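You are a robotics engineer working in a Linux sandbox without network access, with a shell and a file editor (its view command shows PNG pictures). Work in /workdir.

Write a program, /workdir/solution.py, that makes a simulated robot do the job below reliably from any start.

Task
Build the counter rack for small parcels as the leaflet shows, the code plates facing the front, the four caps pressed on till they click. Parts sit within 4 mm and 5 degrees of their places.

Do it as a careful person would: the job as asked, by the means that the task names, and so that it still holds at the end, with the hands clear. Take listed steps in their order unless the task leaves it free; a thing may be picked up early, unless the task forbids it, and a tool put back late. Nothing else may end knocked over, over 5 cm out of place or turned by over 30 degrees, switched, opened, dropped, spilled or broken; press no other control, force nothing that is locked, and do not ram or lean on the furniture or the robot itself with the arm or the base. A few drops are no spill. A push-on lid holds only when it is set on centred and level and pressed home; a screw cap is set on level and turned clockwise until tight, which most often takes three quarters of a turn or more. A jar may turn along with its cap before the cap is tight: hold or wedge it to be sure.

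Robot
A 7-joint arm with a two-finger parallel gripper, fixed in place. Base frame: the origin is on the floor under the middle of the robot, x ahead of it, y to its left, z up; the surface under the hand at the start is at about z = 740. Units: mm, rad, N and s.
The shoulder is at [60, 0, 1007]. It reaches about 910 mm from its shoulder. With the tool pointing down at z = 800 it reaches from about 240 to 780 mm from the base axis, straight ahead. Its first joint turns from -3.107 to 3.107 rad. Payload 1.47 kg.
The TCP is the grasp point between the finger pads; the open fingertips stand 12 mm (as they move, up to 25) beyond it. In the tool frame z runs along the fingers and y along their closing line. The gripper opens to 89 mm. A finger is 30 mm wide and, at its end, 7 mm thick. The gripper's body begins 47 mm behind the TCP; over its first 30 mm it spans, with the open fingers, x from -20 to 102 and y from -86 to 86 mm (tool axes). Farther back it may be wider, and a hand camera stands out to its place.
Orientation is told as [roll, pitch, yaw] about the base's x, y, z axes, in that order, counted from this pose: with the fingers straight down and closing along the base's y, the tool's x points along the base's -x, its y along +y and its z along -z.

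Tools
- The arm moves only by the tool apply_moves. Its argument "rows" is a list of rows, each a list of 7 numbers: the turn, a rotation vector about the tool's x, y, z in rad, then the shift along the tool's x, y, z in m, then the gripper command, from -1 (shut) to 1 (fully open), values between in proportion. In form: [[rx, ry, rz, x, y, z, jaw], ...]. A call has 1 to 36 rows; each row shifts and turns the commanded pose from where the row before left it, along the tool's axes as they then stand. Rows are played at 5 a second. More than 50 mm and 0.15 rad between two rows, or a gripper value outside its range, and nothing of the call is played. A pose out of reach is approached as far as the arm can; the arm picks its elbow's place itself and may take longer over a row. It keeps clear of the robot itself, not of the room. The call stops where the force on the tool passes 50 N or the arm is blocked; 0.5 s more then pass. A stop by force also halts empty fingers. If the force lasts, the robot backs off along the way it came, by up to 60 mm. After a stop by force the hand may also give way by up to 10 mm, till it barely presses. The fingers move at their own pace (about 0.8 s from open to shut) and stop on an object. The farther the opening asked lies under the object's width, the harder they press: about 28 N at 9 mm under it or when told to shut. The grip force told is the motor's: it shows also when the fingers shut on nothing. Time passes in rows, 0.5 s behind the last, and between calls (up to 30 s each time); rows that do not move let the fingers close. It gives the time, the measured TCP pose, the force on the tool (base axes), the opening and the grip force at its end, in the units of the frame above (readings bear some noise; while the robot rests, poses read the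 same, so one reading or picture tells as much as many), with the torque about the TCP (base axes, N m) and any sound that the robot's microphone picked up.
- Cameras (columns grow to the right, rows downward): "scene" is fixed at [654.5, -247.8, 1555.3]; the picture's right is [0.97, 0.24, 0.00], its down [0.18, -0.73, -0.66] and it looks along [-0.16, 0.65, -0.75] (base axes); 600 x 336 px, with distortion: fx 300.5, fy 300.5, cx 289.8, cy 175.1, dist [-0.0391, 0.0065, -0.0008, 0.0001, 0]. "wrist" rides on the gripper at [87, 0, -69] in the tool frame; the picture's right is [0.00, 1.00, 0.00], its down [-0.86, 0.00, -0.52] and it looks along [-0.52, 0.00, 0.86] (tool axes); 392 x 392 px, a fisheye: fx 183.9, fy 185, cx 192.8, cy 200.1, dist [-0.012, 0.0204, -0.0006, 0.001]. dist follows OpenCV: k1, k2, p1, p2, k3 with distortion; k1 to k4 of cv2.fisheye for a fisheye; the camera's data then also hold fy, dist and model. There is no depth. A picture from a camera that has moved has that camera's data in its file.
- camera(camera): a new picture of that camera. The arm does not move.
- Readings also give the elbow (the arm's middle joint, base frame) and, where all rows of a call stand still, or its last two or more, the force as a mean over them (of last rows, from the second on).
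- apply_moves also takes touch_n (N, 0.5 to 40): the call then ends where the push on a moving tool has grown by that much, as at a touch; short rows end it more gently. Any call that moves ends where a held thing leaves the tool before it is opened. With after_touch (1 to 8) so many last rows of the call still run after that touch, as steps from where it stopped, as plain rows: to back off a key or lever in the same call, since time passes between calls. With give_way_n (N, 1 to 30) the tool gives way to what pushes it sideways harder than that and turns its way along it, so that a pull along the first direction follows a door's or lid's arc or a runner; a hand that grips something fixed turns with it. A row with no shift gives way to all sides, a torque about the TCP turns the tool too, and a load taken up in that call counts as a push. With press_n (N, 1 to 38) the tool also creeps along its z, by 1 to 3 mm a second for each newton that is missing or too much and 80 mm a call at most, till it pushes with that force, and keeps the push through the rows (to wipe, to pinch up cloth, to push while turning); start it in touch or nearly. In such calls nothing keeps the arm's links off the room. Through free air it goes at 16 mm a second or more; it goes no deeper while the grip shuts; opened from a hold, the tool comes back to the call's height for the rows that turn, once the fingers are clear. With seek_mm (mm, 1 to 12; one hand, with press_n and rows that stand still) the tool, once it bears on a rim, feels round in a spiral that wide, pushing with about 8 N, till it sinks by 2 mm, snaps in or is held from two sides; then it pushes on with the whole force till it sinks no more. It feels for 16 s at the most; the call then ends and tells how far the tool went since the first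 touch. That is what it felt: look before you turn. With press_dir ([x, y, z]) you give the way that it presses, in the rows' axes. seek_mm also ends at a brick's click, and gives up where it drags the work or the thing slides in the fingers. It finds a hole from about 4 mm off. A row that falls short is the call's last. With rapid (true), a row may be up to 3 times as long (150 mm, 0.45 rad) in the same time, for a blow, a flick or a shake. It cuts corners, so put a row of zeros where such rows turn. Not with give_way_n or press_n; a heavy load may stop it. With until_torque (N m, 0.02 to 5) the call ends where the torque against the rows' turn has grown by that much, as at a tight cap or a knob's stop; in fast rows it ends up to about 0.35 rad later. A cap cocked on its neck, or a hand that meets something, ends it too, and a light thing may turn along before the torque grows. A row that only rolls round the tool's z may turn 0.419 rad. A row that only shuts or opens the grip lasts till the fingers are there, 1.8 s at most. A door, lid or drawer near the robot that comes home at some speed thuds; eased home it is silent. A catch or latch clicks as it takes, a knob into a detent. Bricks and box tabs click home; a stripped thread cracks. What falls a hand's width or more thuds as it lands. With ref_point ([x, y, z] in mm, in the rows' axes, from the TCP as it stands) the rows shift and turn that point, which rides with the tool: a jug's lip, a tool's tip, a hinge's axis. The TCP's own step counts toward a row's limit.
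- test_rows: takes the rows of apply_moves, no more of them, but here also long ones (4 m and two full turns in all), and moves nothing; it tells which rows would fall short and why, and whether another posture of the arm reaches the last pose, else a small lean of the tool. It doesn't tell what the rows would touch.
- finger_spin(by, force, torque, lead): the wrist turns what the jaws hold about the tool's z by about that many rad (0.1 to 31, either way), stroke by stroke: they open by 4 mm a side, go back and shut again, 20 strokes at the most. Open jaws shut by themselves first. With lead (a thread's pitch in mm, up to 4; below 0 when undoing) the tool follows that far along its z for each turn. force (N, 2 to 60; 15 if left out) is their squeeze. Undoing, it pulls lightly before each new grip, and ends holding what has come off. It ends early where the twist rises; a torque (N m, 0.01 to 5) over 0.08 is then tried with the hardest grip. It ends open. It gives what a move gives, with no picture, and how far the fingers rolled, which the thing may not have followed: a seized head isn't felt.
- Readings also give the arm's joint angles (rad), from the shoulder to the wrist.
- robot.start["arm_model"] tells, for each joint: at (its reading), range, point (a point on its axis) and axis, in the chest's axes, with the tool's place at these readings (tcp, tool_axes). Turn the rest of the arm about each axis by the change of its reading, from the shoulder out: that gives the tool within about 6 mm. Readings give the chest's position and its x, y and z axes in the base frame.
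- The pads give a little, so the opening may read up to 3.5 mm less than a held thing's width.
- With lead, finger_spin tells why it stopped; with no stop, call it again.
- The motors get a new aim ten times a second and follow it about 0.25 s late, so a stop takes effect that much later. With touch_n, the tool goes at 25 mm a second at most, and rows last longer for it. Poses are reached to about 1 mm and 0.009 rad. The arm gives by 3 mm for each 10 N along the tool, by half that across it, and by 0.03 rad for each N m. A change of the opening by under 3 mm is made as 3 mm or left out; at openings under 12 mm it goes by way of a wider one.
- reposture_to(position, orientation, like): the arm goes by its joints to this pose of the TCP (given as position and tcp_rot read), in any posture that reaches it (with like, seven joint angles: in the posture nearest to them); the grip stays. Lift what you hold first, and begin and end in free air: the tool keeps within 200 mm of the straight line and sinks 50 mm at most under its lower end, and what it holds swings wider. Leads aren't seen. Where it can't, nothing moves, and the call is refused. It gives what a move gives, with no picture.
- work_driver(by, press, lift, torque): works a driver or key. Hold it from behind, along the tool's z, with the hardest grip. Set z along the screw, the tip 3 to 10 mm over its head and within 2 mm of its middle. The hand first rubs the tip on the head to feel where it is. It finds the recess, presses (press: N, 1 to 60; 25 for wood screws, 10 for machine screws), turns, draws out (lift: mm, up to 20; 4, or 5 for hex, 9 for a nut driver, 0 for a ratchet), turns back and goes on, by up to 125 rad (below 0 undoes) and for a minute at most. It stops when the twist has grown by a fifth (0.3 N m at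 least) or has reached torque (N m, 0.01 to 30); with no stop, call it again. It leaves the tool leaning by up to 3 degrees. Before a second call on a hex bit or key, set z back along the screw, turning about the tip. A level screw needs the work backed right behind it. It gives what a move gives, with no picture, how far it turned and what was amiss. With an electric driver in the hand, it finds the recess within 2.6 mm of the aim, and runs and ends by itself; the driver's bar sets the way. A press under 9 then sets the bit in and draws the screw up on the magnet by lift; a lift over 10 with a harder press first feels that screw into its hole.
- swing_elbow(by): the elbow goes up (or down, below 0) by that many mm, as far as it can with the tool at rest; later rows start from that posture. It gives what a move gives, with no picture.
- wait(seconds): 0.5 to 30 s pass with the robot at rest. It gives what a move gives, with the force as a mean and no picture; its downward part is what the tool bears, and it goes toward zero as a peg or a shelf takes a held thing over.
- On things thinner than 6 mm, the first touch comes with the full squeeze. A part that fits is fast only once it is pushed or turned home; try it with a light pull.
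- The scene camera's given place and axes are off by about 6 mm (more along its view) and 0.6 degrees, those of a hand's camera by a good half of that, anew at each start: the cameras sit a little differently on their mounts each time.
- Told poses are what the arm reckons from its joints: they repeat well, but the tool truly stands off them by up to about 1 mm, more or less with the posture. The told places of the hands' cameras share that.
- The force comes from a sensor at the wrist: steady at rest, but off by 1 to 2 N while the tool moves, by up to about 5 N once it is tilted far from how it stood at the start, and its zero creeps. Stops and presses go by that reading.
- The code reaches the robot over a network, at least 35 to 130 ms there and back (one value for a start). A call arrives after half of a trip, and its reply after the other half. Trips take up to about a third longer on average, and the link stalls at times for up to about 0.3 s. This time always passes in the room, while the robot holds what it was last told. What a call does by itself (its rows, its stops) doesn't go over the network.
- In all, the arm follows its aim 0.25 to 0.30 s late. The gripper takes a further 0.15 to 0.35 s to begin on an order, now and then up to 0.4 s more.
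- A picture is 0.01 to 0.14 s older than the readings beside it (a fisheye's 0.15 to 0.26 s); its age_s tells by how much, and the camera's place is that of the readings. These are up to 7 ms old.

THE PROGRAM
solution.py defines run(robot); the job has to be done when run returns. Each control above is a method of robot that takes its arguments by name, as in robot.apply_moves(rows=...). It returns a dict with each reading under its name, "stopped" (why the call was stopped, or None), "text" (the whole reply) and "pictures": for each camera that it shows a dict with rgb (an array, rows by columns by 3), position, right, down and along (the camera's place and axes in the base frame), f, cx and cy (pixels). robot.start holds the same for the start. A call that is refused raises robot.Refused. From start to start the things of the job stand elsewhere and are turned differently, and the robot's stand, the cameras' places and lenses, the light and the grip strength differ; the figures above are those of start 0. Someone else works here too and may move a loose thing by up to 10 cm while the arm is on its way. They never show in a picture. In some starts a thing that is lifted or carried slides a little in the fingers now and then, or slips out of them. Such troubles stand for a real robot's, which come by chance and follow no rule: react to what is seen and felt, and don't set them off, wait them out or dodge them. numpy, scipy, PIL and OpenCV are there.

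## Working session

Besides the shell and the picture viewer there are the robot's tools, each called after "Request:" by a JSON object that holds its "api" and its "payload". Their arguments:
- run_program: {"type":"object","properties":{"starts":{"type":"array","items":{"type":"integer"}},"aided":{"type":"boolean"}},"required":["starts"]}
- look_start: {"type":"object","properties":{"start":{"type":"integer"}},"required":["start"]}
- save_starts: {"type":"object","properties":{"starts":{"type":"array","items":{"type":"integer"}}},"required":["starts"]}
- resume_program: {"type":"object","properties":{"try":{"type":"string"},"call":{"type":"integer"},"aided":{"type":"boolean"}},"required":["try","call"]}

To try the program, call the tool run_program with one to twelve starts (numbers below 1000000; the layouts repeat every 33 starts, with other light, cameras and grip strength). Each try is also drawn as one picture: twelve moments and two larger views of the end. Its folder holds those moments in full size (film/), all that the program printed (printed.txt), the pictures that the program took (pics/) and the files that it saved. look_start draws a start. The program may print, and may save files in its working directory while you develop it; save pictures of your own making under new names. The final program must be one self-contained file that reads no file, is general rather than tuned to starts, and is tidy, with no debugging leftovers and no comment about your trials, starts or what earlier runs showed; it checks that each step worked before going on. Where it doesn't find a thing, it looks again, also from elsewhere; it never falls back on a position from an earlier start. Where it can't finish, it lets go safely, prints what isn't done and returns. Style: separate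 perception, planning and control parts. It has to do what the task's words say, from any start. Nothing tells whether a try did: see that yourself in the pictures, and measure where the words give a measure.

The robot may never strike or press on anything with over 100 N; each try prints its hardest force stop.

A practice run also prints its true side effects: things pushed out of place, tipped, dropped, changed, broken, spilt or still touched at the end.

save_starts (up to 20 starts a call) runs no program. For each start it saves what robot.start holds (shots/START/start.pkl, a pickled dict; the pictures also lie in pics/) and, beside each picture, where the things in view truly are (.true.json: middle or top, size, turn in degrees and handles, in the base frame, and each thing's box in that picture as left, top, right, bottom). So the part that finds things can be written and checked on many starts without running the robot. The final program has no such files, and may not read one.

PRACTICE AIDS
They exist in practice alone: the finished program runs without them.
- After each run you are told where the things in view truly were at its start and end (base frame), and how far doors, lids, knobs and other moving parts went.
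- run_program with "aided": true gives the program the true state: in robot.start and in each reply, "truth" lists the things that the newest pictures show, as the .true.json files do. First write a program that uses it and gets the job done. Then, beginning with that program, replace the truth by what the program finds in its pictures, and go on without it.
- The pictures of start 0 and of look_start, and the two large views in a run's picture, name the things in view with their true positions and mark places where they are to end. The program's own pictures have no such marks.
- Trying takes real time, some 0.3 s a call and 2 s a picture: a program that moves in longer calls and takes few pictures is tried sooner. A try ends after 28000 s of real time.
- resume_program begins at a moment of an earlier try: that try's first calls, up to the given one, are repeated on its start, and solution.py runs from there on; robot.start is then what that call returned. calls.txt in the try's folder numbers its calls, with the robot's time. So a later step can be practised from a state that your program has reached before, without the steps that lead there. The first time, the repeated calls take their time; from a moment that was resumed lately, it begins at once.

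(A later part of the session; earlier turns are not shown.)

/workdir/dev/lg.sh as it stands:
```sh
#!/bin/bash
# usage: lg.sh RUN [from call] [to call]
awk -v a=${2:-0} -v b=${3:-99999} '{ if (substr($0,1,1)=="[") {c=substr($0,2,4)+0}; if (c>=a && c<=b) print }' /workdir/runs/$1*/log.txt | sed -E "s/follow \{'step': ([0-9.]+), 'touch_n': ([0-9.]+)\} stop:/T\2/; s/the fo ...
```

```bash
cd /workdir; cat src/50_* src/55_* src/60_* src/65_*
```

```text
# ======================================================================================
# Planning: the arm's reach
# ======================================================================================


class Kinematics:
    """The arm's joints for tool poses, with the elbow up and in the arm's upright plane."""

    FREE = [0, 1, 3, 4, 5, 6]

    def __init__(self, start):
        model = start["arm_model"]
        chest = pose(start["chest position"], np.array(start["chest axes"]).T)
        self.rest, self.limits = np.array(model["at"]), np.array(model["range"])
        self.points = apply(chest, model["point"])
        self.axes = unit(np.array(model["axis"]) @ chest[:3, :3].T)
        self.tool = chest @ pose(model["tcp"], Rotation.from_matrix(np.array(model["tool_axes"]).T).as_matrix())
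        self.shoulder = self.points[1]
        self.span = np.linalg.norm(self.points[[3, 4]] - self.points[[1, 3]], axis=1).sum()

    def forward(self, joints):
        """Tool poses, joint points and joint axes for rows of joint angles."""
        count = len(joints)
        frame = np.tile(np.eye(4), (count, 1, 1))
        points, axes = np.zeros((2, count, 7, 3))
        for i, (point, axis) in enumerate(zip(self.points, self.axes)):
            points[:, i], axes[:, i] = frame[:, :3] @ np.r_[point, 1], frame[:, :3, :3] @ axis
            step = np.tile(np.eye(4), (count, 1, 1))
            step[:, :3, :3] = turn(np.outer(joints[:, i] - self.rest[i], axis))
            step[:, :3, 3] = point - step[:, :3, :3] @ point
            frame = frame @ step
        return frame @ self.tool, points, axes

    def bearing(self, tool):
        return np.arctan2(tool[..., 1, 3] - self.shoulder[1], tool[..., 0, 3] - self.shoulder[0])

    def solve(self, tools):
        """Joint angles, joint points and the reach to spare (below 0: out of reach) for each pose."""
        tools = np.asarray(tools)
        joints = np.tile([0, 0.3, 0, 1.6, 0, 1.2, 0], (len(tools), 1))
        joints[:, 0] = self.bearing(tools)
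        joints[:, 6] = joints[:, 0] - np.arctan2(-tools[:, 0, 1], tools[:, 1, 1]) - np.pi
        for _ in range(30):
            reached, points, axes = self.forward(joints)
            miss = np.c_[(tools - reached)[:, :3, 3] / 300,
                         turn_vector(tools[:, :3, :3] @ reached[:, :3, :3].transpose(0, 2, 1))]
            if np.abs(miss).max() < 1e-4:
                break
            slopes = np.concatenate([np.cross(axes, reached[:, None, :3, 3] - points) / 300, axes], 2)[:, self.FREE]
            normal = slopes @ slopes.transpose(0, 2, 1) + 1e-3 * np.eye(6)
            step = np.linalg.solve(normal, slopes @ miss[..., None])[..., 0]
            joints[:, self.FREE] += step * np.minimum(1, 0.4 / (np.abs(step).max(1, keepdims=True) + 1e-9))
            joints[:, 3] = joints[:, 3].clip(0.45)
        joints[:, 6] = (joints[:, 6] + np.pi) % (2 * np.pi) - np.pi
        spare = self.span - np.linalg.norm(points[:, 4] - self.shoulder, axis=1)
        allowed = ((joints > self.limits[:, 0] + 0.04) & (joints < self.limits[:, 1] - 0.04)).all(1)
        return joints, points, np.where(allowed & (np.abs(miss).max(1) < 2e-3), spare, -1.0)

# ======================================================================================
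# Planning: the leaflet's steps
# ======================================================================================


class Step:
    """One part of the rack: its seat in the base's frame, and the steps whose parts carry it.

    `entry` is how far above its seat the part first meets what guides it.
    """

    def __init__(self, kind, seat, entry, supports=()):
        self.kind, self.seat, self.entry, self.supports = kind, pose(seat), entry, supports
        self.part, self.symmetry = None, np.eye(4)

    def target(self, base):
        """The seat in the base frame, carried along with its supports as they truly stand."""
        seat = base.pose @ self.seat
        if not self.supports:
            return seat
        ought, stand = [], []
        for step in self.supports:
            low, high = step.kind.shape.low, step.kind.shape.high
            anchors = [(x, y, high[2]) for x in (low[0], high[0]) for y in (low[1], high[1])]
            ought += list(apply(base.pose @ step.seat, anchors))
            stand += list(apply(step.part.pose @ inverse(step.symmetry), anchors))
        ought, stand = np.array(ought), np.array(stand)
        a, b = ((points - points.mean(0)) @ [1, 1j, 0] for points in (ought, stand))
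        return flat_pose(*stand.mean(0), np.angle(np.vdot(a, b))) @ shifted(seat, -ought.mean(0))


def leaflet_steps():
    beam_z = DECK + COLLAR_TOP
    shelf_z, top_z = beam_z + LEDGE_TOP, DECK + POST_LENGTH
    lower = [Step(GREEN_PLATE, (0, BASE_POCKET_Y, DECK), 10)]
    lower += [Step(DIVIDER, (x, 0, DECK), SLOT_TOP - DECK) for x in LOWER_SLOTS]
    posts = {(i, j): Step(POST, (i * POST_X, j * POST_Y, DECK), SOCKET_TOP - DECK) for i, j in CORNERS}
    front_posts, rear_posts = ([posts[i, j] for i in (-1, 1)] for j in (-1, 1))
    front = Step(FRONT_BEAM, (0, -POST_Y, beam_z), top_z - beam_z, front_posts)
    rear = Step(REAR_BEAM, (0, POST_Y, beam_z), top_z - beam_z, rear_posts)
    rear.seat = rear.seat @ HALF_TURN
    panel = Step(PANEL, (0, 0, shelf_z), BEAM_HEIGHT - LEDGE_TOP, [front, rear])
    upper = [Step(PURPLE_PLATE, (0, BEAM_POCKET_Y - POST_Y, beam_z + POCKET_FLOOR), POCKET_TOP - POCKET_FLOOR, [front])]
    upper += [Step(DIVIDER, (x, 0, shelf_z + PANEL_DECK), PANEL_HEIGHT - PANEL_DECK, [panel]) for x in UPPER_SLOTS]
    back = Step(WIRE_BACK, (0, POST_Y, beam_z + BEAM_HEIGHT), top_z - beam_z - BEAM_HEIGHT, rear_posts)
    caps = [Step(CAP, (i * POST_X, j * POST_Y, top_z - CAP_DEPTH), CAP_DEPTH, [posts[i, j]]) for i, j in CORNERS]
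    return [*lower, *posts.values(), rear, front, panel, *upper, back, *caps]


# ======================================================================================
# Planning: grasps and routes
# ======================================================================================


class Relief:
    """The height of the highest thing over each spot, with everything widened by a margin."""

    CELL = 2.0

    def __init__(self, bodies, margin, floor=TABLE_Z):
        self.top = np.full((MAP_SIZE[::-1] / self.CELL).astype(int), floor, np.float32)
        blocks = [corners for body in bodies if not body.held for corners in apply(body.pose, body.shape.corners)]
        for corners in sorted(blocks, key=lambda corners: corners[:, 2].max()):
            cells = np.rint((corners[:, :2] - MAP_CORNER) / self.CELL).astype(np.int32)
            cv2.fillConvexPoly(self.top, cv2.convexHull(cells), max(floor, corners[:, 2].max()))
        size = 2 * int(margin / self.CELL) + 1
        self.top = cv2.dilate(self.top, cv2.getStructuringElement(cv2.MORPH_ELLIPSE, (size, size)))

    def clearance(self, tools, points=np.zeros((1, 3))):
        """The least height over the relief of points that ride on each of the tool poses."""
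        tools = np.reshape(tools, (-1, 4, 4)).astype(np.float32)
        x, y, z = (tools[:, :3, :3] @ points.T.astype(np.float32) + tools[:, :3, 3:]).transpose(1, 0, 2)
        columns = np.rint((x - MAP_CORNER[0]) / self.CELL).astype(int).clip(0, self.top.shape[1] - 1)
        rows = np.rint((y - MAP_CORNER[1]) / self.CELL).astype(int).clip(0, self.top.shape[0] - 1)
        return float((z - self.top[rows, columns]).min())

    def lifted(self, tool, points, room):
        """The tool pose raised, if need be, until the points have that much room under them."""
        return shifted(tool, Z * max(0.0, room - self.clearance(tool, points)))


class Grasp:
    """One way to hold a part: a grip, taken so deep, from one side, with the hand tilted along the pads."""

    def __init__(self, grip, depth, flip, tilt):
        self.grip, self.depth, self.tilt = grip, depth, tilt
        self.pads = grip.at @ flat_pose(0, 0, -depth / 2, flip) @ pose(rotation=turn(Y * tilt) @ FINGERS_DOWN)
        beyond = (depth / 2 - 15 * abs(np.sin(tilt))) / np.cos(tilt)
        self.tool = self.pads @ pose(Z * (beyond - fingertip_reach(0)))
        self.opening = self.release = self.symmetry = None

    def between_pads(self, held):
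        """A part's pose in the tool frame, centred and squared up as the flat pads leave it."""
        meant = inverse(self.tool) @ self.pads
        return nudged(meant, twist_between(meant, held @ self.pads) * [1, 0, 1, 0, 1, 0]) @ inverse(self.pads)

    def fouls(self, shape):
        """Whether the hand, behind its fingers, would meet the part."""
        skin = hand_shape(30).skin
        points = apply(self.tool, skin[skin[:, 2] < -35])
        return ((points > shape.low - 6) & (points < shape.high + 6)).all(1).any()

    def withdrawn(self, at, room):
        """The tool drawn back along its fingers from a part at that pose, till they are clear of its top."""
        return at @ self.tool @ pose(-Z * (self.depth + room) / np.cos(self.tilt))


class Planner:
    """Chooses grasps and routes that are within reach and keep clear of the scene."""

    TILTS = np.radians([0, 10, -10, 20, -20, 30, -30, 40, -40, 50, -50])
    HOVER = 45.0

    def __init__(self, kinematics):
        self.kinematics = kinematics

    def strain(self, tools):
        """A cost for each pose that grows towards the arm's limits, and is infinite beyond them."""
        tools = np.asarray(tools)
        joints, _, spare = self.kinematics.solve(tools.reshape(-1, 4, 4))
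        roll = np.abs(joints[:, 6])
        cost = (30 - spare).clip(0) / 20 + 3 * (roll - 2.2).clip(0)
        return np.where((spare > 4) & (roll < 2.75), cost, np.inf).reshape(tools.shape[:-2])

    @staticmethod
    def widest_opening(grasp, at, relief):
        """How far the fingers can open round a part at that pose and still come and go; None: not at all."""
        way = [between(at @ grasp.tool, grasp.withdrawn(at, 25), share) for share in (0, 0.25, 0.5, 1)]
        for room in (22, 15, 9):
            opening = round(grasp.grip.width + room)
            if relief.clearance(way, hand_shape(opening).skin) > 1:
                return opening
        return None

    @staticmethod
    def rise(part, at, bodies):
        """How far over that pose the part is clear of everything."""
        return max(14.0, 6 - Relief([body for body in bodies if body is not part], 8).clearance(at, part.shape.skin))

    def grasp(self, part, grips, goal, bodies):
        """The cost and the best grasp to take the part to the goal, in any turn that leaves it the same."""
        tight = Relief([body for body in bodies if body is not part], 2)
        lift, rise = shifted(part.pose, Z * (self.rise(part, part.pose, bodies) + 4)), self.rise(part, goal, bodies)
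        goals = [goal @ symmetry for symmetry in part.kind.symmetries]
        grasps = [Grasp(grip, depth, flip, tilt) for grip in grips for depth in grip.depths
                  for flip in (0, np.pi) for tilt in self.TILTS]
        grasps = [grasp for grasp in grasps if not grasp.fouls(part.shape)]
        taking = self.strain([[part.pose @ g.tool, lift @ g.tool, g.withdrawn(part.pose, self.HOVER)] for g in grasps])
        setting = self.strain([[[at @ g.tool, shifted(at, Z * rise) @ g.tool] for at in goals] for g in grasps])
        own = np.array([3 * abs(g.tilt) + (g.grip.depths[0] - g.depth) / 10
                        + np.linalg.norm(g.grip.at[:2, 3]) / 30 for g in grasps])
        swing = np.array([[abs(self.state(at @ g.tool)[3] - self.state(part.pose @ g.tool)[3]) for at in goals]
                          for g in grasps])
        costs = (own + taking.max(1))[:, None] + setting.max(2) + 0.15 * swing
        best = np.inf, None
        for i, j in zip(*np.unravel_index(costs.argsort(None), costs.shape)):
            if costs[i, j] >= best[0]:
                break
            grasp = copy.copy(grasps[i])
            grasp.opening = self.widest_opening(grasp, part.pose, tight)
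            grasp.release = grasp.opening and self.widest_opening(grasp, goals[j], tight)
            if grasp.release:
                grasp.symmetry = part.kind.symmetries[j]
                cost = costs[i, j] + (22 + grasp.grip.width - grasp.opening) / 12
                best = min(best, (cost, grasp), key=lambda entry: entry[0])
        return best

    def state(self, tool):
        """Bearing, radius and height about the shoulder; the hand's yaw from that bearing, its pitch and roll."""
        bearing = self.kinematics.bearing(tool)
        yaw, pitch, roll = Rotation.from_matrix(tool[:3, :3] @ FINGERS_DOWN).as_euler("ZYX")
        radius = np.linalg.norm((tool[:3, 3] - self.kinematics.shoulder)[:2])
        return np.array([bearing, radius, tool[2, 3], (yaw - bearing) % (2 * np.pi), pitch, roll])

    def tools(self, states):
        bearing, radius, height, yaw, pitch, roll = np.atleast_2d(states).T
        tools = np.tile(np.eye(4), (len(bearing), 1, 1))
        tools[:, :3, :3] = Rotation.from_euler("ZYX", np.c_[yaw + bearing, pitch, roll]).as_matrix() @ FINGERS_DOWN
        tools[:, :3, 3] = np.c_[radius * np.cos(bearing), radius * np.sin(bearing), height]
        tools[:, :2, 3] += self.kinematics.shoulder[:2]
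        return tools

    @staticmethod
    def length(a, b):
        """The way between two states in mm, a turn counting as the way made in the same time."""
        step = b - a
        shift = np.linalg.norm([step[0] * max(a[1], b[1]), step[1], step[2]])
        return max(shift, 300 * np.linalg.norm([step[0] + step[3], step[4], step[5]]))

    def leg(self, a, b, step):
        return self.tools(np.linspace(a, b, int(self.length(a, b) / step) + 2))

    def passable(self, a, b, relief, points, room):
        """Whether a leg is in reach and clear; a plumb leg is as clear as its lower end."""
        plumb = np.allclose(np.delete(a, 2), np.delete(b, 2))
        if not plumb and relief.clearance(self.leg(a, b, 16), points) < room:
            return False
        joints, links, spare = self.kinematics.solve(self.leg(a, b, 60))
        forearm = np.linspace(links[:, 3], links[:, 4], 6).reshape(-1, 3)
        return spare.min() > 2 and np.abs(joints[:, 6]).max() < 2.95 and relief.clearance(np.eye(4), forearm) > 60

    def route(self, start, goal, bodies, points):
        """Legs of tool poses from start to goal for a hand made of these points, or None."""
        ends = self.state(start), self.state(goal)
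        vias = [[np.r_[end[0], end[1] - inward, height, end[3:]] for inward in (0, 50, 110, 180, 260)
                 for height in [end[2], end[2] + 15] + [h for h in range(860, 1160, 35) if h > end[2] + 20]
                 if inward == 0 or end[1] - inward > 300] for end in ends]
        pairs = sorted(itertools.product(*(range(len(v)) for v in vias)), key=lambda pair: sum(
            self.length(a, b) for a, b in itertools.pairwise([ends[0], vias[0][pair[0]], vias[1][pair[1]], ends[1]])))
        for margin in (24, 12, 4):
            relief = Relief(bodies, margin, TABLE_Z + 2.2 * margin)
            room = 0.6 * margin

            @functools.cache
            def usable(side, index):
                via = vias[side][index]
                return (relief.clearance(self.tools(via), points) >= room
                        and self.passable(ends[side], via, relief, points, room))

            for i, j in pairs:
                if usable(0, i) and usable(1, j) and self.passable(vias[0][i], vias[1][j], relief, points, room):
                    corners = [ends[0], vias[0][i], vias[1][j], ends[1]]
                    return [list(self.leg(a, b, 16 + margin)[1:]) for a, b in itertools.pairwise(corners)
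                            if self.length(a, b) > 0.1]
        return None



# ======================================================================================
# Planning: room on the table
# ======================================================================================


class Layout:
    """Decides whether the base and the loose parts can stay where they are, and where else they can go."""

    FARTHEST_POST, NEAREST_POST = 706.0, 280.0

    def __init__(self, planner, scene):
        self.planner, self.scene = planner, scene

    def radii(self, points):
        return np.linalg.norm(points[..., :2] - self.planner.kinematics.shoulder[:2], axis=-1)

    def room(self, bodies):
        """A function that tells how far points are from the bodies and from the table's edge."""
        step = int(TopMap.CELL / Relief.CELL)
        free = (Relief(bodies, 0).top[::step, ::step] <= TABLE_Z) & (self.scene.table > 0)
        distance = cv2.distanceTransform(free.astype(np.uint8), cv2.DIST_L2, 5) * TopMap.CELL

        def at(points):
            cells = np.rint((points[..., :2] - MAP_CORNER) / TopMap.CELL).astype(int)
            return distance[cells[..., 1].clip(0, free.shape[0] - 1), cells[..., 0].clip(0, free.shape[1] - 1)]
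        return at

    def base_place(self, base):
        """The nearest pose for the base with all its posts in easy reach, and the parts that lie in its way."""
        posts = np.array([(i * POST_X, j * POST_Y, 0) for i, j in CORNERS])

        def in_reach(at, margin):
            radii = self.radii(apply(at, posts))
            return radii.max() < self.FARTHEST_POST - margin and radii.min() > self.NEAREST_POST + margin

        if in_reach(base.pose, 0):
            return base.pose, []
        loose, foot = self.scene.loose(), base.shape.skin[base.shape.skin[:, 2] == 0]
        room = self.room(self.scene.without(base, *self.scene.load(base), *loose))
        spare = min(10, room(apply(base.pose, foot)).min())
        options = []
        for shift in itertools.product(range(-140, 141, 7), range(-140, 141, 7), [0]):
            at = shifted(base.pose, shift)
            if in_reach(at, 10) and room(apply(at, foot)).min() >= spare:
                local = [apply(inverse(at), apply(part.pose, part.shape.skin))[:, :2] for part in loose]
                blocking = [part for part, points in zip(loose, local)
                            if (np.abs(points) < base.shape.high[:2] + 8).all(1).any()]
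                options.append((np.linalg.norm(shift) + 60 * len(blocking), at, blocking))
        return min(options, key=lambda option: option[0])[1:] if options else (base.pose, [])

    def turns(self, steps, base, at):
        """For each loose part, its seat and the bodies that will stand about when its turn comes."""
        bodies, turns = self.scene.without(base) + [Body(BASE, at)], {}
        spare = [body for body in bodies if body.carrier is not base]
        for step in steps:
            part = next((body for body in spare if body.kind is step.kind), None)
            if step.part is None and part is not None:
                if part.carrier is None:
                    turns[part] = at @ step.seat, bodies
                spare.remove(part)
                bodies = [body for body in bodies if body is not part] + [Body(step.kind, at @ step.seat)]
        return turns

    def awkward(self, part, seat, later):
        return self.planner.grasp(part, part.kind.grips, seat, later)[1] is None

    def free_place(self, part, seat, later):
        """A pose on the table that the part can be taken to now, and to its seat from later; None: there is none."""
        others = [body for body in later if body is not part]
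        room = self.room(others + self.scene.without(part))
        spots = np.stack(np.meshgrid(*(np.arange(low, low + size, 20) for low, size in zip(MAP_CORNER, MAP_SIZE)), [0]), -1)
        spots = spots.reshape(-1, 3)
        spots = spots[(room(spots) > 25) & (self.radii(spots) > 300) & (self.radii(spots) < 700)]
        options = []
        for yaw in np.arange(-6, 6) * np.pi / 6 + yaw_of(part.pose):
            spare = room(spots[:, None] + part.shape.skin[::3] @ turn(Z * yaw).T).min(1)
            costs = np.linalg.norm(spots[:, :2] - part.pose[:2, 3], axis=1) / 20 - np.minimum(spare, 50)
            costs += np.abs(self.radii(spots) - 480) / 10 + 4 * abs(yaw - yaw_of(part.pose))
            options += [(cost, flat_pose(x, y, TABLE_Z, yaw)) for cost, (x, y, _) in zip(costs[spare > 14], spots[spare > 14])]
        tried = []
        for _, at in sorted(options, key=lambda option: option[0]):
            if len(tried) < 15 and all(np.dot(gap(at, other), (1 / 50, 1.5)) > 1 for other in tried):
                tried.append(at)
                if (self.planner.grasp(part, part.kind.grips + part.kind.handles, at, self.scene.bodies)[1]
                        and not self.awkward(Body(part.kind, at), seat, others)):
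                    return at
        return None
```

```bash
cd /workdir; cat src/70_* src/80_*
```

```text
# ======================================================================================
# Control: the arm and the hand
# ======================================================================================


class Arm:
    """Moves the tool through poses and takes pictures, all in the frame of the wrist camera."""

    def __init__(self, robot):
        self.robot = robot
        self.reading = robot.start
        self.mount = np.zeros(6)
        self.offsets = []
        self.heard = ""
        self.jaw = self.opening
        self.view_of(robot.start["pictures"]["wrist"])
        self.aim = self.tool

    @property
    def offset(self):
        """From the arm's own reckoning to the one that goes with its pictures."""
        return np.median(self.offsets[-9:], axis=0)

    @property
    def tool(self):
        rotation = Rotation.from_euler("xyz", self.reading["tcp_rot"]).as_matrix() @ FINGERS_DOWN
        return pose(self.reading["position"] + self.offset, rotation)

    @property
    def opening(self):
        return self.reading["grip_width"]

    @property
    def force(self):
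        return np.array(self.reading.get("mean force", self.reading["force"]))

    def view_of(self, picture):
        view = View(picture, self.opening, self.mount)
        self.offsets.append(view.tool[:3, 3] - self.reading["position"])
        return view

    def look(self):
        before = self.offset
        view = self.view_of(self.robot.camera(camera="wrist")["pictures"]["wrist"])
        self.aim = shifted(self.aim, self.offset - before)
        return view

    def note(self, reply):
        self.reading = reply
        self.heard += " " + str(reply.get("heard", ""))
        return reply["stopped"]

    def reposture(self, tool, joints):
        orientation = Rotation.from_matrix(tool[:3, :3] @ FINGERS_DOWN).as_euler("xyz")
        stopped = self.note(self.robot.reposture_to(position=(tool[:3, 3] - self.offset).tolist(),
                                                    orientation=orientation.tolist(), like=joints.tolist()))
        self.aim = self.tool if stopped else tool
        return stopped

    def follow(self, tools, step=45.0, rest=1, **options):
        """Goes through the poses, at most `step` mm a row; returns why it stopped, or None."""
        path = [self.aim]
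        for tool in tools:
            start = path[-1]
            distance, angle = gap(start, tool)
            count = int(np.ceil(max(distance / step, angle / 0.14, 1e-6)))
            path += [between(start, tool, (k + 1) / count) for k in range(count)]
        path += [path[-1]] * rest
        for first in range(0, len(path) - 1, 36):
            leg = path[first:first + 37]
            twists = [twist_between(a, b) for a, b in zip(leg, leg[1:])]
            jaw = float(np.clip(2 * self.jaw / MAX_OPENING - 1, -1, 1))
            rows = [[*twist[3:].tolist(), *(twist[:3] / 1000).tolist(), jaw] for twist in twists]
            stopped = self.note(self.robot.apply_moves(rows=rows, **options))
            distance, angle = gap(leg[-1], self.tool)
            if stopped or distance > 6 or angle > 0.04:
                self.aim = self.tool
                return stopped or "fell short"
            self.aim = between(leg[-1], self.tool, 0.4 if np.linalg.norm(self.force) < 2 else 0)
        return None

    def set_jaw(self, opening):
        self.jaw = opening
        self.follow([], rest=5)


# ======================================================================================
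# Control: the job
# ======================================================================================


class Trouble(Exception):
    """A step did not go as planned."""


class Job:
    """Builds the rack, step by step."""

    ATTEMPTS = 6

    def __init__(self, robot):
        self.arm = Arm(robot)
        self.planner = Planner(Kinematics(robot.start))
        self.scene = Scene()
        self.layout = Layout(self.planner, self.scene)
        self.steps = leaflet_steps()
        self.held = self.grasp = None
        self.calibrated = self.plates_read = self.surveyed = False
        self.overviews = 0

    @property
    def base(self):
        return self.scene.of(BASE)[0]

    # ---- moving -------------------------------------------------------------------------

    def hand_points(self):
        points = hand_shape(round(max(self.arm.opening, self.arm.jaw))).skin
        return np.r_[points, apply(self.held.pose, self.held.shape.skin)] if self.held else points

    def feel(self, tools, **options):
        """Moves, and makes sure that the part is still in the hand; returns why the arm stopped, or None."""
        stopped = self.arm.follow(tools, **options)
        if self.held and self.arm.opening < self.grasp.grip.width / 2:
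            lost, self.held = self.held, None
            self.scene.bodies.remove(lost)
            raise Trouble(f"the {lost.kind.name} slipped out of the fingers")
        return stopped

    def move(self, tools, **options):
        stopped = self.feel(tools, **options)
        if stopped:
            raise Trouble(f"the arm was stopped: {stopped}")

    def travel(self, goal):
        legs = self.planner.route(self.arm.aim, goal, self.scene.bodies, self.hand_points())
        if legs is None:
            raise Trouble("there is no free way for the arm")
        self.move([tool for leg in legs for tool in leg + leg[-1:]])

    def look_from(self, tool):
        self.travel(tool)
        return self.arm.look()

    def back_off(self):
        """Takes the hand, or what it holds, straight out of whatever it is near."""
        arm = self.arm
        if not self.held and self.grasp and arm.jaw == 0:
            arm.set_jaw(self.grasp.opening)
        way = Z if self.held else -arm.aim[:3, 2]
        lift = np.clip(8 - Relief(self.scene.bodies, 4).clearance(arm.aim, self.hand_points()), 0, 110 if self.held else 50)
        self.feel([shifted(arm.aim, way * lift)], step=10)

    # ---- finding ------------------------------------------------------------------------

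    def overview(self):
        """Pictures straight down from an arc over the table; each overview takes another arc than the last."""
        radius, height, lead = ((500, 1150, 0), (560, 1120, 10), (440, 1170, -10))[self.overviews % 3]
        self.overviews += 1
        bearings = np.radians(np.array([-28, 2, 32, 60, 88]) + lead)
        if self.planner.kinematics.bearing(self.arm.aim) > bearings[2]:
            bearings = bearings[::-1]
        tools = self.planner.tools([[bearing, radius, height, np.pi / 2, 0.54, 0] for bearing in bearings])
        return [self.look_from(tool @ pose(-CAMERA_MOUNT[:3, 3])) for tool in tools]

    def survey(self):
        """Finds everything on the table afresh."""
        scene = self.scene
        if not self.held:
            self.arm.jaw = MAX_OPENING
        top = TopMap(self.overview(), scene.table)
        missing = scene.find_holders(top)
        if missing:
            raise Trouble(f"the {missing[0].name} was not found")
        scene.table = top.table
        if not self.calibrated:
            top = TopMap(top.views + self.calibrate(top.views), scene.table)
            scene.find_holders(top)
        if not self.plates_read:
            self.read_plates()
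        scene.find_parts(top)
        self.surveyed = True

    def calibrate(self, overview):
        """Looks at the base from all round to learn the camera's mount and which side is the front."""
        base, around = self.base, self.scene.without(self.base)
        bearing, radius = self.planner.state(base.pose @ pose(rotation=FINGERS_DOWN))[:2]
        relief, views = Relief(self.scene.bodies, 26), []
        for yaw in (-2.3, -0.8, 0.8, 2.3):
            tool = self.planner.tools([bearing, min(radius, 620), 860, np.pi + yaw, 0, 0])[0]
            views.append(self.look_from(relief.lifted(tool, self.hand_points(), 16)))
        calibrate(views + nearest_views(overview, base), around, base)
        sides = [Body(BASE, base.pose @ side) for side in (np.eye(4), HALF_TURN)]
        base.pose = max(sides, key=lambda side: fit(views, around, [Freedom([side], STANDING)])[0]).pose
        calibrate(views + nearest_views(overview, base), around, base)
        if min(fit([view], around, [Freedom([Body(BASE, base.pose)], SETTLED)])[0] for view in views) < GOOD_SHARE:
            self.arm.mount[:] = 0
            raise Trouble("the base is not where it was seen")
        self.calibrated = True
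        return views

    def read_plates(self):
        """Looks at the faces of the code plates in the tray."""
        tray = self.scene.of(TRAY)[0]
        tools = [tray.pose @ flat_pose(0, TRAY_POCKETS[0][1], 130, yaw) @ pose(rotation=FINGERS_DOWN)
                 for yaw in (np.pi / 2, -np.pi / 2)]
        view = self.look_from(tools[self.planner.strain(tools).argmin()])
        if not (self.scene.track([view], tray, rough(TRAY)) and self.scene.read_plates(view, tray)):
            raise Trouble("the code plates were not made out")
        self.plates_read = True

    # ---- taking a part ------------------------------------------------------------------

    def grip(self, part, grips, goal):
        """Looks at the part from close by and shuts the fingers on it, in a way that suits its goal."""
        arm = self.arm
        for _ in range(3):
            grasp, before = self.planner.grasp(part, grips, goal, self.scene.bodies)[1], part.pose
            if grasp is None:
                raise Trouble(f"the {part.kind.name} cannot be gripped where it is")
            arm.jaw, self.grasp = grasp.opening, grasp
            view = self.look_from(grasp.withdrawn(part.pose, Planner.HOVER))
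            if not self.scene.track([view], part, IN_SLOT if part.carrier else rough(part.kind)):
                raise Trouble(f"the {part.kind.name} is not where it was seen")
            distance, angle = gap(before, part.pose)
            if distance < 5 and angle < 0.06:
                break
        tool = part.pose @ grasp.tool
        self.move([grasp.withdrawn(part.pose, 8)], step=20)
        if arm.follow([tool], step=5, touch_n=5) and gap(arm.tool, tool)[0] > 3.5:
            raise Trouble(f"the fingers met something on the way to the {part.kind.name}")
        arm.set_jaw(0)
        if not max(grasp.grip.width - 4, grasp.grip.width / 2) < arm.opening < grasp.grip.width + 2.5:
            raise Trouble(f"the {part.kind.name} is not between the fingers")

    def take(self, part, grips, goal):
        self.grip(part, grips, goal)
        lift = self.planner.rise(part, part.pose, self.scene.bodies) + 4
        part.pose = self.grasp.between_pads(inverse(self.arm.tool) @ part.pose)
        part.held, part.carrier, self.held = True, None, part
        self.move([shifted(self.arm.aim, Z * lift)], step=12)

    def release(self):
        """Opens the fingers and draws them back."""
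        arm, grasp = self.arm, self.grasp
        if self.held:
            self.held.pose, self.held.held, self.held = arm.tool @ self.held.pose, False, None
        arm.set_jaw(grasp.release)
        self.move([arm.aim @ pose(-Z * (grasp.depth + 25) / np.cos(grasp.tilt))], step=15)

    # ---- making room --------------------------------------------------------------------

    def put_down(self, at):
        """Stands the held part at that pose."""
        goal = at @ inverse(self.held.pose)
        self.travel(shifted(goal, Z * (self.planner.rise(self.held, at, self.scene.bodies) + 20)))
        self.feel([shifted(goal, -Z * 6)], step=5, touch_n=4)
        self.release()

    def set_aside(self, part, seat, later):
        """Moves a part to a free place, from which it can be taken to its seat when its turn comes."""
        at = self.layout.free_place(part, seat, later)
        if at is None:
            raise Trouble(f"there is no better place for the {part.kind.name}")
        self.take(part, part.kind.grips + part.kind.handles, at)
        self.put_down(at @ self.grasp.symmetry)
        if not self.scene.track([self.arm.look()], part, rough(part.kind)):
            raise Trouble(f"the {part.kind.name} is not where it was put")

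    def make_room(self):
        """Draws the base into easy reach, and sets aside what would be out of reach when its turn comes."""
        base = self.base
        at, blocking = self.layout.base_place(base)
        for part in blocking:
            self.set_aside(part, *self.layout.turns(self.steps, base, at)[part])
        if at is not base.pose:
            self.grip(base, BASE.handles, at)
            self.move([self.arm.aim, shifted(self.arm.aim, np.r_[(at - base.pose)[:2, 3], 0])], step=4)
            self.scene.move(base, at)
            self.release()
            if not self.scene.track([self.arm.look()], base, rough(BASE)):
                raise Trouble("the base is not where it was drawn")
        for part in self.layout.turns(self.steps, base, base.pose):
            seat, later = self.layout.turns(self.steps, base, base.pose)[part]
            if self.layout.awkward(part, seat, later):
                self.set_aside(part, seat, later)

    # ---- seating a part -----------------------------------------------------------------

    def choose(self, step):
        """The part for a step that is easiest to take."""
        spare = [part for part in self.scene.of(step.kind) if part.carrier is not self.base]
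        if not spare:
            raise Trouble(f"no {step.kind.name} was found")
        seat = step.target(self.base)
        return min(spare, key=lambda part: np.linalg.norm(part.middle - self.base.middle) / 500
                   + self.planner.grasp(part, part.kind.grips, seat, self.scene.bodies)[0])

    def align(self, step, views):
        """Fits the rack and the held part in the pictures; returns the tool pose that seats the part."""
        part, bodies = self.held, self.scene.bodies
        if not self.scene.track(views, self.base, STANDING):
            raise Trouble("the base is not where it was seen")
        if step.supports:
            fit(views, bodies, [Freedom([support.part], SEATED) for support in step.supports])
        part.pose = self.grasp.between_pads(part.pose)
        if refine_held(views[-1], bodies, part, self.grasp.pads) < 0.25:
            raise Trouble(f"the {part.kind.name} is not made out in the hand")
        return step.target(self.base) @ self.grasp.symmetry @ inverse(part.pose)

    def put(self, step):
        """Brings the held part over its seat by sight and lowers it by feel."""
        arm, part = self.arm, self.held
        seat = step.target(self.base) @ self.grasp.symmetry
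        goal, rise = seat @ inverse(part.pose), self.planner.rise(part, seat, self.scene.bodies)
        aside = goal[:3, 1] * -np.sign(goal[:2, 1] @ goal[:2, 3]) * 30
        above = Relief(self.scene.bodies, 12).lifted(shifted(goal, Z * rise + aside), self.hand_points(), 12)
        views = [self.look_from(above)]
        goal = self.align(step, views)
        self.move([shifted(goal, Z * (above[2, 3] - goal[2, 3])), shifted(goal, Z * rise)], step=15)
        for offset in ((0, 0), (0, 0), (0, 1.2), (0, -1.2), (1.5, 0), (-1.5, 0)):
            if arm.tool[2, 3] - goal[2, 3] > step.entry + 10:
                self.feel([shifted(goal, Z * (step.entry + 6))], step=5, touch_n=4)
            goal = self.align(step, views + [arm.look()]) @ pose((*offset, 0))
            self.move([shifted(goal, Z * (step.entry + 4))], step=6)
            if self.lower(step, goal):
                return
            self.move([shifted(arm.aim, Z * (goal[2, 3] + step.entry + 6 - arm.aim[2, 3]))], step=10)
        raise Trouble(f"the {part.kind.name} does not go into its place")

    def lower(self, step, goal):
        """Lowers the held part to its seat by feel; returns whether it got there."""
        arm = self.arm
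        arm.heard = ""
        for force, pace in ((3, 4), (12, 2)):
            self.feel([shifted(goal, -Z * 7)], step=pace, touch_n=force)
            height = arm.tool[2, 3] - goal[2, 3]
            if height < 2 or height > step.entry - 1.5:
                break
        if step.kind is CAP and height < 6 and "snap" not in arm.heard:
            self.feel([shifted(goal, -Z * 25)], step=2, touch_n=22)
        return "snap" in arm.heard if step.kind is CAP else height < 3.5

    def check(self, step, part):
        """Looks whether the part that was let go sits in its place."""
        rack = Freedom([self.base] + self.scene.load(self.base), SETTLED)
        shares = fit([self.arm.look()], self.scene.bodies, [Freedom([part], SEATED), rack])
        distance, angle = gap(self.base.pose @ step.seat @ self.grasp.symmetry, part.pose)
        if shares[0] < 0.3 or distance > 5.5 or angle > 0.09:
            raise Trouble(f"the {part.kind.name} does not sit in its place")
        step.part, step.symmetry, part.carrier = part, self.grasp.symmetry, self.base

    def build(self, step):
        if not self.held:
            self.take(self.choose(step), step.kind.grips, step.target(self.base))
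        part = self.held
        self.put(step)
        self.release()
        self.check(step, part)

    # ---- the whole job ------------------------------------------------------------------

    def persist(self, step):
        """Does a step; after any trouble it backs off, looks at everything again and tries anew."""
        for _ in range(self.ATTEMPTS):
            try:
                if not self.surveyed:
                    self.back_off()
                    self.survey()
                    if not self.held:
                        self.make_room()
                self.build(step)
                return True
            except Trouble as trouble:
                print(f"{step.kind.name}: {trouble}")
                self.surveyed = False
        return False

    def run(self):
        done = all(self.persist(step) for step in self.steps)
        self.back_off()
        self.travel(self.planner.tools([0.7, 380, 1080, np.pi, 0, 0])[0])
        print("The rack is built." if done else "Not done: " + ", ".join(s.kind.name for s in self.steps if not s.part))


def run(robot):
    Job(robot).run()
```

```bash
cd /workdir; cat dev/dbg.py dev/show.py dev/res.py dev/common.py; for s in 2 4 5 7; do echo == $s; ls runs/018_start$s; cat runs/018_start$s/printed.txt | head -30; done
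```

```text
# ---- development hooks ----
import pickle as _pickle, traceback as _tb, time as _time
_pr=print
def print(*a):
    _LOG.append('PRINT '+' '.join(map(str,a)))
np.set_printoptions(precision=1,suppress=True,linewidth=200)
_LOG=[];_FITS=[];_G={}
def _p(*a):
    _LOG.append(f"[{len(_G['rec'].log)-1:3d} {_G['job'].arm.reading.get('clock',0):5.0f}] "+' '.join(str(x) for x in a))
class _Rec:
    def __init__(s,robot): s._r=robot;s.start=robot.start;s.Refused=robot.Refused;s.log=[('start',{},robot.start)]
    def __getattr__(s,name):
        f=getattr(s._r,name)
        def call(**kw):
            r=f(**kw);s.log.append((name,kw,r));return r
        return call
def _tw(t): return '('+' '.join(f'{v:.1f}' for v in t[:3])+' | '+' '.join(f'{v:.1f}' for v in np.degrees(t[3:]))+')'
_fit=fit
def fit(views,scene,freedoms,*a,**k):
    r=_fit(views,scene,freedoms,*a,**k)
    if _G.get('verbose'):
        _FITS.append(([(v.index,round(v.opening)) for v in views],[(b.kind.name,b.pose,b.held) for b in list(dict.fromkeys([b for f in freedoms for b in f.bodies]+list(scene)))],sum(len(f.bodies) for f in freedoms),views[0].mount.copy()))
        _p(f'  fit#{len(_FITS)-1}',*[f"{f.bodies[0].kind.name}{'*'*f.bodies[0].held} {s:.2f} {_tw(f.twist)};" for f,s in zip(freedoms,r)])
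    return r
_vi=View.__init__
def _vinit(s,picture,opening,mount):
    _vi(s,picture,opening,mount);s.index=len(_G['rec'].log)-1;s.opening=opening
View.__init__=_vinit
_follow=Arm.follow
def _fol(s,tools,**k):
    r=_follow(s,tools,**k)
    if _G.get('verbose') and (r or 'touch_n' in k):
        _p('  follow',k,'stop:',str(r)[11:17]+str(r)[19:40] if r else None,'left',_tw(twist_between(tools[-1],s.tool)) if len(tools) else '','F',s.force,'w',s.opening,s.reading.get('heard',''))
    return r
Arm.follow=_fol
def _wrap(cls,name,after):
    f=getattr(cls,name)
    def g(s,*a,**k):
        r=f(s,*a,**k);after(s,r,*a,**k);return r
    setattr(cls,name,g)
def _aft_survey(s,r):
    _G['verbose']=True;_p('mount',_tw(s.arm.mount),'offset',s.arm.offset)
    _p('SURVEY',*[f"{b.kind.name[:7]} {b.middle[0]:.0f},{b.middle[1]:.0f},{b.middle[2]:.0f} {np.degrees(yaw_of(b.pose)):.0f}/{np.degrees(lean_of(b.pose)):.0f};" for b in s.scene.bodies if b.carrier is None or 'plate' in b.kind.name])
_wrap(Job,'survey',_aft_survey)
_wrap(Job,'take',lambda s,r,*a,**k:_p('TOOK',s.held.kind.name,'tilt',round(np.degrees(s.grasp.tilt)),'depth',s.grasp.depth,'open',s.grasp.opening,'w',s.arm.opening,'F',s.arm.force,'q',np.array(s.arm.reading['joint angles'])[[2,6]]))
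_wrap(Job,'lower',lambda s,r,step,goal:_p('LOWER',step.kind.name,r,'height %.1f'%(s.arm.tool[2,3]-goal[2,3]),'z in base %.1f'%(inverse(s.base.pose)@s.arm.tool@s.held.pose)[2,3],'q',np.array(s.arm.reading['joint angles'])[[2,6]],s.arm.heard.strip()))
_STATES={}
def _state(s):
    B=s.scene.bodies;ix=lambda b:None if b is None else B.index(b)
    return dict(bodies=[(b.kind.name,b.pose,ix(b.carrier)) for b in B],steps=[(ix(t.part),t.symmetry) for t in s.steps],mount=s.arm.mount.copy(),offsets=s.arm.offsets[-9:],table=np.packbits(s.scene.table),shape=s.scene.table.shape)
def _aft_check(s,r,step,part):
    _p('SEATED',step.kind.name,_tw(twist_between(s.base.pose@step.seat,step.part.pose@inverse(step.symmetry))));_STATES[len(_G['rec'].log)-1]=_state(s)
_wrap(Job,'check',_aft_check)
_wrap(Job,'set_aside',lambda s,r,part,*a:_p('SET ASIDE',part.kind.name,part.middle))
_sv=Job.survey
def _surv(s):
    _G['verbose']=False
    try:_sv(s)
    finally:_G['verbose']=True
Job.survey=_surv
_ti=Trouble.__init__
def _tinit(s,*a):
    _ti(s,*a);_p('TROUBLE',*a);_G.setdefault('troubles',[]).append(str(a[0])[:70])
Trouble.__init__=_tinit
_ji=Job.__init__
def _jinit(s,robot):
    _G['job']=s;_ji(s,robot)
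    if _G.get('resume'):
        S=_G['resume'];K={k.name:k for k in globals().copy().values() if isinstance(k,Kind)}
        B=s.scene.bodies=[Body(K[n],p) for n,p,_ in S['bodies']]
        for b,(_,_,c) in zip(B,S['bodies']):b.carrier=None if c is None else B[c]
        for t,(i,y) in zip(s.steps,S['steps']):t.part,t.symmetry=(None if i is None else B[i]),y
        s.arm.mount[:]=S['mount'];s.arm.offsets=list(S['offsets']);s.arm.aim=s.arm.tool
        s.scene.table=np.unpackbits(S['table'])[:np.prod(S['shape'])].reshape(S['shape'])
        s.calibrated=s.plates_read=s.surveyed=True;_G['verbose']=True
        _pe=s.persist;s.persist=lambda step:bool(step.part) or _pe(step)
Job.__init__=_jinit
_run=run
def run(robot):
    _G['rec']=rec=_Rec(robot);t=_time.process_time()
    try: _run(rec)
    except Exception as e:
        _LOG.append(_tb.format_exc());_pr('EXC',repr(e)[:200])
    j=_G['job']
    _pr('seated',sum(bool(s.part) for s in j.steps),'calls',len(rec.log),'cpu',round(_time.process_time()-t),'troubles',_G.get('troubles',[])[:6])
    open('log.txt','w').write('\n'.join(_LOG)+'\n')
    _pickle.dump(rec.log,open('log.pkl','wb'));_pickle.dump(_FITS,open('fits.pkl','wb'));_pickle.dump(_STATES,open('states.pkl','wb'))
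# usage: show.py RUN fit# [fit#...]   (overlay of the last view of each fit; 'p12' = plain picture of call 12)
exec(open('/workdir/dev/common.py').read())
KINDS={k.name:k for k in globals().copy().values() if isinstance(k,Kind)}
def load(run):
    d=glob.glob(f'/workdir/runs/{run}*')[0];return loadlog(d+'/log.pkl'),loadlog(d+'/fits.pkl')
def fitstate(L,F,i):
    vs,bs,n,m=F[i]
    V=[View(L[j][2]['pictures']['wrist'],o,m.copy()) for j,o in vs]
    return V,[Body(KINDS[k],p,h) for k,p,h in bs],n
if __name__=='__main__':
    L,F=load(sys.argv[1]);out=[];sc=int(os.environ.get('SC',2));crop=eval(os.environ.get('CROP','(0,20,392,330)'))
    for a in sys.argv[2:]:
        if a[0]=='p':
            im=list(L[int(a[1:])][2]['pictures'].values())[-1]['rgb'].astype(np.float32)*1.3
            out.append(cv2.resize(im,None,fx=sc,fy=sc,interpolation=cv2.INTER_CUBIC)[crop[1]*sc:crop[3]*sc,crop[0]*sc:crop[2]*sc]);continue
        V,B,n=fitstate(L,F,int(a));out.append(draw(V[-1],B,sc,crop,B[:n]))
    save(tile(out,int(os.environ.get('COLS',2))),'a.png')
# usage: res.py RUN CALL [extra files] -> solution.py that resumes from the saved state
import sys,glob,pickle,base64,zlib,subprocess
d=glob.glob(f'/workdir/runs/{sys.argv[1]}*')[0];S=pickle.load(open(d+'/states.pkl','rb'))
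if len(sys.argv)<3: print({k:sum(i is not None for i,_ in v['steps']) for k,v in S.items()});sys.exit()
open('/workdir/dev/_res.py','w').write(f"\nimport base64 as _b,zlib as _z\n_G['resume']=_pickle.loads(_z.decompress(_b.b64decode({base64.b64encode(zlib.compress(pickle.dumps(S[int(sys.argv[2])])))!r})))\n")
subprocess.run(['/workdir/dev/mk.sh','dev/dbg.py','dev/_res.py']+sys.argv[3:])
import sys,pickle,glob,json,os,time
sys.path.insert(0,'/workdir')
src=''.join(open(f).read() for f in sorted(glob.glob('/workdir/src/*.py')))
exec(compile(src,'/workdir/dev/_all.py','exec'));open('/workdir/dev/_all.py','w').write(src)
np.set_printoptions(precision=2,suppress=True,linewidth=170)
def loadlog(p): return pickle.load(open(p,'rb'))
def save(img,name,scale=1):
    img=np.clip(img,0,255).astype(np.uint8)
    if scale!=1: img=cv2.resize(img,None,fx=scale,fy=scale,interpolation=cv2.INTER_CUBIC)
    cv2.imwrite('/workdir/dev/'+name,img[...,::-1] if img.ndim==3 else img)
def tile(imgs,cols):
    h=max(i.shape[0] for i in imgs);w=max(i.shape[1] for i in imgs)
    rows=-(-len(imgs)//cols);out=np.zeros((rows*h,cols*w,3),np.float32)
    for k,i in enumerate(imgs):
        if i.ndim==2:i=np.repeat(i[...,None],3,2)
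        out[k//cols*h:k//cols*h+i.shape[0],k%cols*w:k%cols*w+i.shape[1]]=i
    return out
def survey_views(n):
    L=loadlog(f'/workdir/runs/009_start{n}/log.pkl');m=np.zeros(6)
    return [View(l[2]['pictures']['wrist'],89,m) for l in L if l[0]=='camera' and l[1]['camera']=='wrist'],L
SURV=(1,3,6,11,12,13,19,22,25,27,28,30)
def truth_of(L):
    T={}
    for l in L:
        for t in l[2].get('truth') or []:
            T[(t['name'],tuple(np.round(np.array(t['centre'])/3)))]=t
    return list(T.values())
def from_truth(T):
    B=[]
    for t in T:
        n=t['name'];c=t['centre'];y=np.radians(t['yaw']);z=t['foot_top_z'][0]
        sh={'rack base':BASE,'rack post':POST,'front beam':FRONT_BEAM,'rear beam':REAR_BEAM,'shelf panel':PANEL,'wire back':WIRE_BACK,'shelf divider':DIVIDER,'code plate':GREEN_PLATE,'post cap':CAP}.get(n)
        if sh is None: continue
        p=flat_pose(c[0],c[1],z,y);mid=(sh.shape.low+sh.shape.high)/2
        if n=='shelf panel':p[2,3]=c[2]-9.5
        p=p@pose((-mid[0],-mid[1],0))
        B.append(Body(sh,p))
    return B
def draw(view,bodies,sc=2,crop=None,show=None,gain=1.3):
    img=cv2.resize(np.clip(view.image*gain,0,255).astype(np.uint8),None,fx=sc,fy=sc,interpolation=cv2.INTER_CUBIC)
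    for b in (bodies if show is None else show):
        o=Outline(view,b,bodies)
        if not len(o):continue
        o.agreement();m,s,_=o.locate();good=o.strength*np.exp(-(o.offset/.9)**4)>.5
        for a,d,g in zip(m,s,good):
            p,q=(((a+k*d*.3+.5)*sc-.5)*16 for k in(-1,1))
            cv2.line(img,tuple(int(v) for v in p),tuple(int(v) for v in q),(0,255,255) if g else (255,0,255),1,cv2.LINE_AA,4)
    if crop: img=img[crop[1]*sc:crop[3]*sc,crop[0]*sc:crop[2]*sc]
    return img

def compare(b,B):
    """error of body b against the nearest true one of its kind: dx,dy,dz,dyaw(deg)"""
    k=GREEN_PLATE if b.kind is PURPLE_PLATE else b.kind
    T=[t for t in B if t.kind is k]
    if not T: return None
    t=min(T,key=lambda t:np.linalg.norm(t.middle-b.middle));n=len(b.kind.symmetries)
    d=(np.degrees(yaw_of(b.pose)-yaw_of(t.pose))+180/n)%(360/n)-180/n
    return np.r_[b.middle-t.middle,d]
== 2
calls.txt
film
film.png
fits.pkl
log.pkl
log.txt
pics
printed.txt
solution.py
states.pkl
seated 1 calls 217 cpu 111 troubles ['the divider does not go into its place', 'the divider does not go into its place', 'the divider does not go into its place', 'the divider does not go into its place', 'the arm was stopped: fell short', 'the arm was stopped: fell short']
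== 4
calls.txt
film
film.png
fits.pkl
log.pkl
log.txt
pics
printed.txt
solution.py
states.pkl
seated 3 calls 207 cpu 130 troubles ['the divider is not made out in the hand', 'the divider slipped out of the fingers', 'the divider is not made out in the hand', 'the divider does not go into its place', 'the arm was stopped: fell short', 'the arm was stopped: fell short']
== 5
calls.txt
film
film.png
fits.pkl
log.pkl
log.txt
pics
printed.txt
solution.py
states.pkl
seated 7 calls 192 cpu 115 troubles ['the post slipped out of the fingers', 'no post was found', 'no post was found', 'no post was found', 'no post was found', 'no post was found']
== 7
calls.txt
film
film.png
fits.pkl
log.pkl
log.txt
pics
printed.txt
solution.py
states.pkl
seated 18 calls 390 cpu 179 troubles ['the fingers met something on the way to the rear beam', 'the cap does not sit in its place', 'no cap was found', 'there is no better place for the cap', 'no cap was found', 'no cap was found']
```

```bash
cd /workdir; W=170 dev/lg.sh 018_start2 0 75
```

```text
[ 21 67] mount (2.4 -2.0 -2.5 | -0.1 0.1 0) offset [ 0.5 -0.7 -0.1]
[ 21 67] SURVEY base 559,314,762 -45/0; leaflet 689,537,872 -45/0; tray 728,122,747 -45/0; stand 413,535,754 135/0; green c 638,105,763 -45/0; purple 712,31,763 -45/0; sh
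[ 23 77] fit#0 green code plate 0.82 (0.2 -0.2 0 | 0 0.2 -0.1);
[ 25 80] T5 None left (0 0 0.3 | 0.1 -0.1 0.1) F [ 0. -0.1 0. ] w 26.3 
[ 27 84] TOOK green code plate tilt 0 depth 17 open 26 w 4.1 F [ 0. -0.1 -0.2] q [ 0.9 -1.7]
[ 29 87] fit#1 base 0.75 (-0.1 0.5 0.6 | 0 0 0);
[ 29 87] fit#2 green code plate* 0.29 (-0.2 -0.1 -0.1 | 0 0 0);
[ 29 87] fit#3 green code plate* 0.37 (0.8 -0.1 -0.2 | 0 1.8 0);
[ 31 89] fit#4 base 0.76 (0.2 -0.1 0.3 | 0 -0.1 0);
[ 31 89] fit#5 green code plate* 0.29 (0.1 0 0 | 0 0 0);
[ 31 89] fit#6 green code plate* 0.31 (0.1 0 0.1 | 0 0.3 0);
[ 33 92] T3 row 6:he force on the tool left (0.8 0.5 -7.5 | -0.1 -0.1 -0.3) F [-0.2 0. 0.5] w 4.1 
[ 33 92] LOWER green code plate True height 0.5 z in base 16.5 q [ 1. -1.3] 
[ 36 96] fit#7 green code plate 0.60 (0.9 -0.6 0.3 | 0.1 0.1 -0.1); base 0.75 (-0.3 0 -0.3 | 0 0 0);
[ 36 96] SEATED green code plate (0.2 0 1.0 | 0.2 0 0.1)
[ 38 100] fit#8 divider 0.68 (2.0 0.1 0 | 0 0.8 0);
[ 40 103] T5 None left (-0.6 0.1 0.3 | -0.1 0.1 0.2) F [0. 0. 0.2] w 25.9 
[ 42 107] TOOK divider tilt 0 depth 22 open 25 w 3.0 F [ 0.2 -0.1 -0.2] q [ 0.6 -0.2]
[ 44 110] fit#9 base 0.73 (0.6 -0.1 0.1 | 0 0 0);
[ 44 110] fit#10 divider* 0.66 (-0.1 0.1 -0.1 | 0 0 0);
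[ 44 110] fit#11 divider* 0.72 (1.1 0.2 -3.4 | 0 -0.8 0);
[ 46 112] fit#12 base 0.71 (0 -0.1 0 | 0 0 0);
[ 46 112] fit#13 divider* 0.69 (0.1 0.1 -0.2 | 0 0.1 0);
[ 46 112] fit#14 divider* 0.77 (1.7 0.2 -3.9 | 0 -0.4 0.1);
[ 48 116] T3 row 4:he force on the tool left (0.8 0.5 -16.3 | 0.1 0.2 0) F [ 0.2 0.6 -0.4] w 3.0 
[ 48 116] LOWER divider False height 9.3 z in base 25.3 q [0.7 0.2] 
[ 50 116] fit#15 base 0.74 (-0.2 -0.1 0 | 0 0 0);
[ 50 116] fit#16 divider* 0.72 (0.1 0.1 0 | 0 0 0);
[ 50 116] fit#17 divider* 0.71 (-0.1 0.1 0.6 | 0 0.3 0);
[ 52 120] T3 row 4:he force on the tool left (0.1 0.1 -18.1 | -0.1 0.1 0) F [0.7 0.4 1. ] w 3.0 
[ 52 120] LOWER divider False height 11.2 z in base 27.2 q [0.7 0.2] 
[ 54 121] fit#18 base 0.73 (0.1 0.1 0.1 | 0 0 0);
[ 54 121] fit#19 divider* 0.76 (0.1 0.1 -0.2 | 0 0 0.1);
[ 54 121] fit#20 divider* 0.78 (0.6 0.2 -1.2 | 0 0.1 0);
[ 56 124] T3 row 3:he force on the tool left (0.6 -0.4 -17.8 | 0.3 -0.2 0) F [1. 1.4 0.6] w 3.0 
[ 56 124] LOWER divider False height 10.8 z in base 26.8 q [0.7 0.2] 
[ 58 124] fit#21 base 0.74 (0.1 0.1 0 | 0 0 0);
[ 58 124] fit#22 divider* 0.77 (0.1 0.1 -0.3 | 0 0 0.1);
[ 58 124] fit#23 divider* 0.80 (0.4 0.1 -0.7 | 0 0.2 0.1);
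[ 60 128] T3 row 4:he force on the tool left (0.9 0.9 -16.9 | -0.1 0.2 0) F [ 1.1 0.4 -0.8] w 3.0 
[ 60 128] LOWER divider False height 9.9 z in base 25.9 q [0.7 0.2] 
[ 62 128] fit#24 base 0.74 (0 0 0 | 0 0 0);
[ 62 128] fit#25 divider* 0.62 (0.1 0.2 -0.1 | 0 0.1 0.1);
[ 62 128] fit#26 divider* 0.60 (-0.2 0.2 0.9 | 0 0.6 0.1);
[ 64 132] T3 row 5:he force on the tool left (-0.3 0 -11.4 | -0.1 0.1 0) F [ 0.5 -0.1 0.6] w 3.0 
[ 65 134] T12 row 6:he force on the tool left (1.0 0.1 -11.0 | -0.1 -0.3 0) F [ 0.3 -0.2 0.7] w 3.0 
[ 65 134] LOWER divider False height 4.0 z in base 20.0 q [0.6 0.2] 
[ 67 135] fit#27 base 0.74 (0.1 0 0 | 0 0 0);
[ 67 135] fit#28 divider* 0.62 (0 0.4 0 | 0 0 0.1);
[ 67 135] fit#29 divider* 0.64 (0.3 0.2 -0.8 | 0 -0.2 0.1);
[ 69 138] T3 row 3:he force on the tool left (0.7 0 -20.3 | -0.1 0 0) F [1.7 1.7 0.6] w 3.0 
[ 69 138] LOWER divider False height 13.3 z in base 29.3 q [0.7 0.2] 
[ 70 139] TROUBLE the divider does not go into its place
PRINT divider: the divider does not go into its place
```

```bash
cd /workdir; SC=3 COLS=3 CROP="(90,90,300,330)" python dev/show.py 018_start2 10 11 13 14 20 p44; cat runs/018_start2/calls.txt | sed -n 38,52p
```

```text
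38 100.0 s camera
39 101.2 s apply_moves
40 103.2 s apply_moves
41 105.4 s apply_moves
42 106.6 s apply_moves
43 110.2 s apply_moves
44 110.3 s camera
45 112.3 s apply_moves
46 112.4 s camera
47 114.3 s apply_moves
48 115.6 s apply_moves
49 116.5 s apply_moves
50 116.6 s camera
51 118.3 s apply_moves
52 119.6 s apply_moves
```

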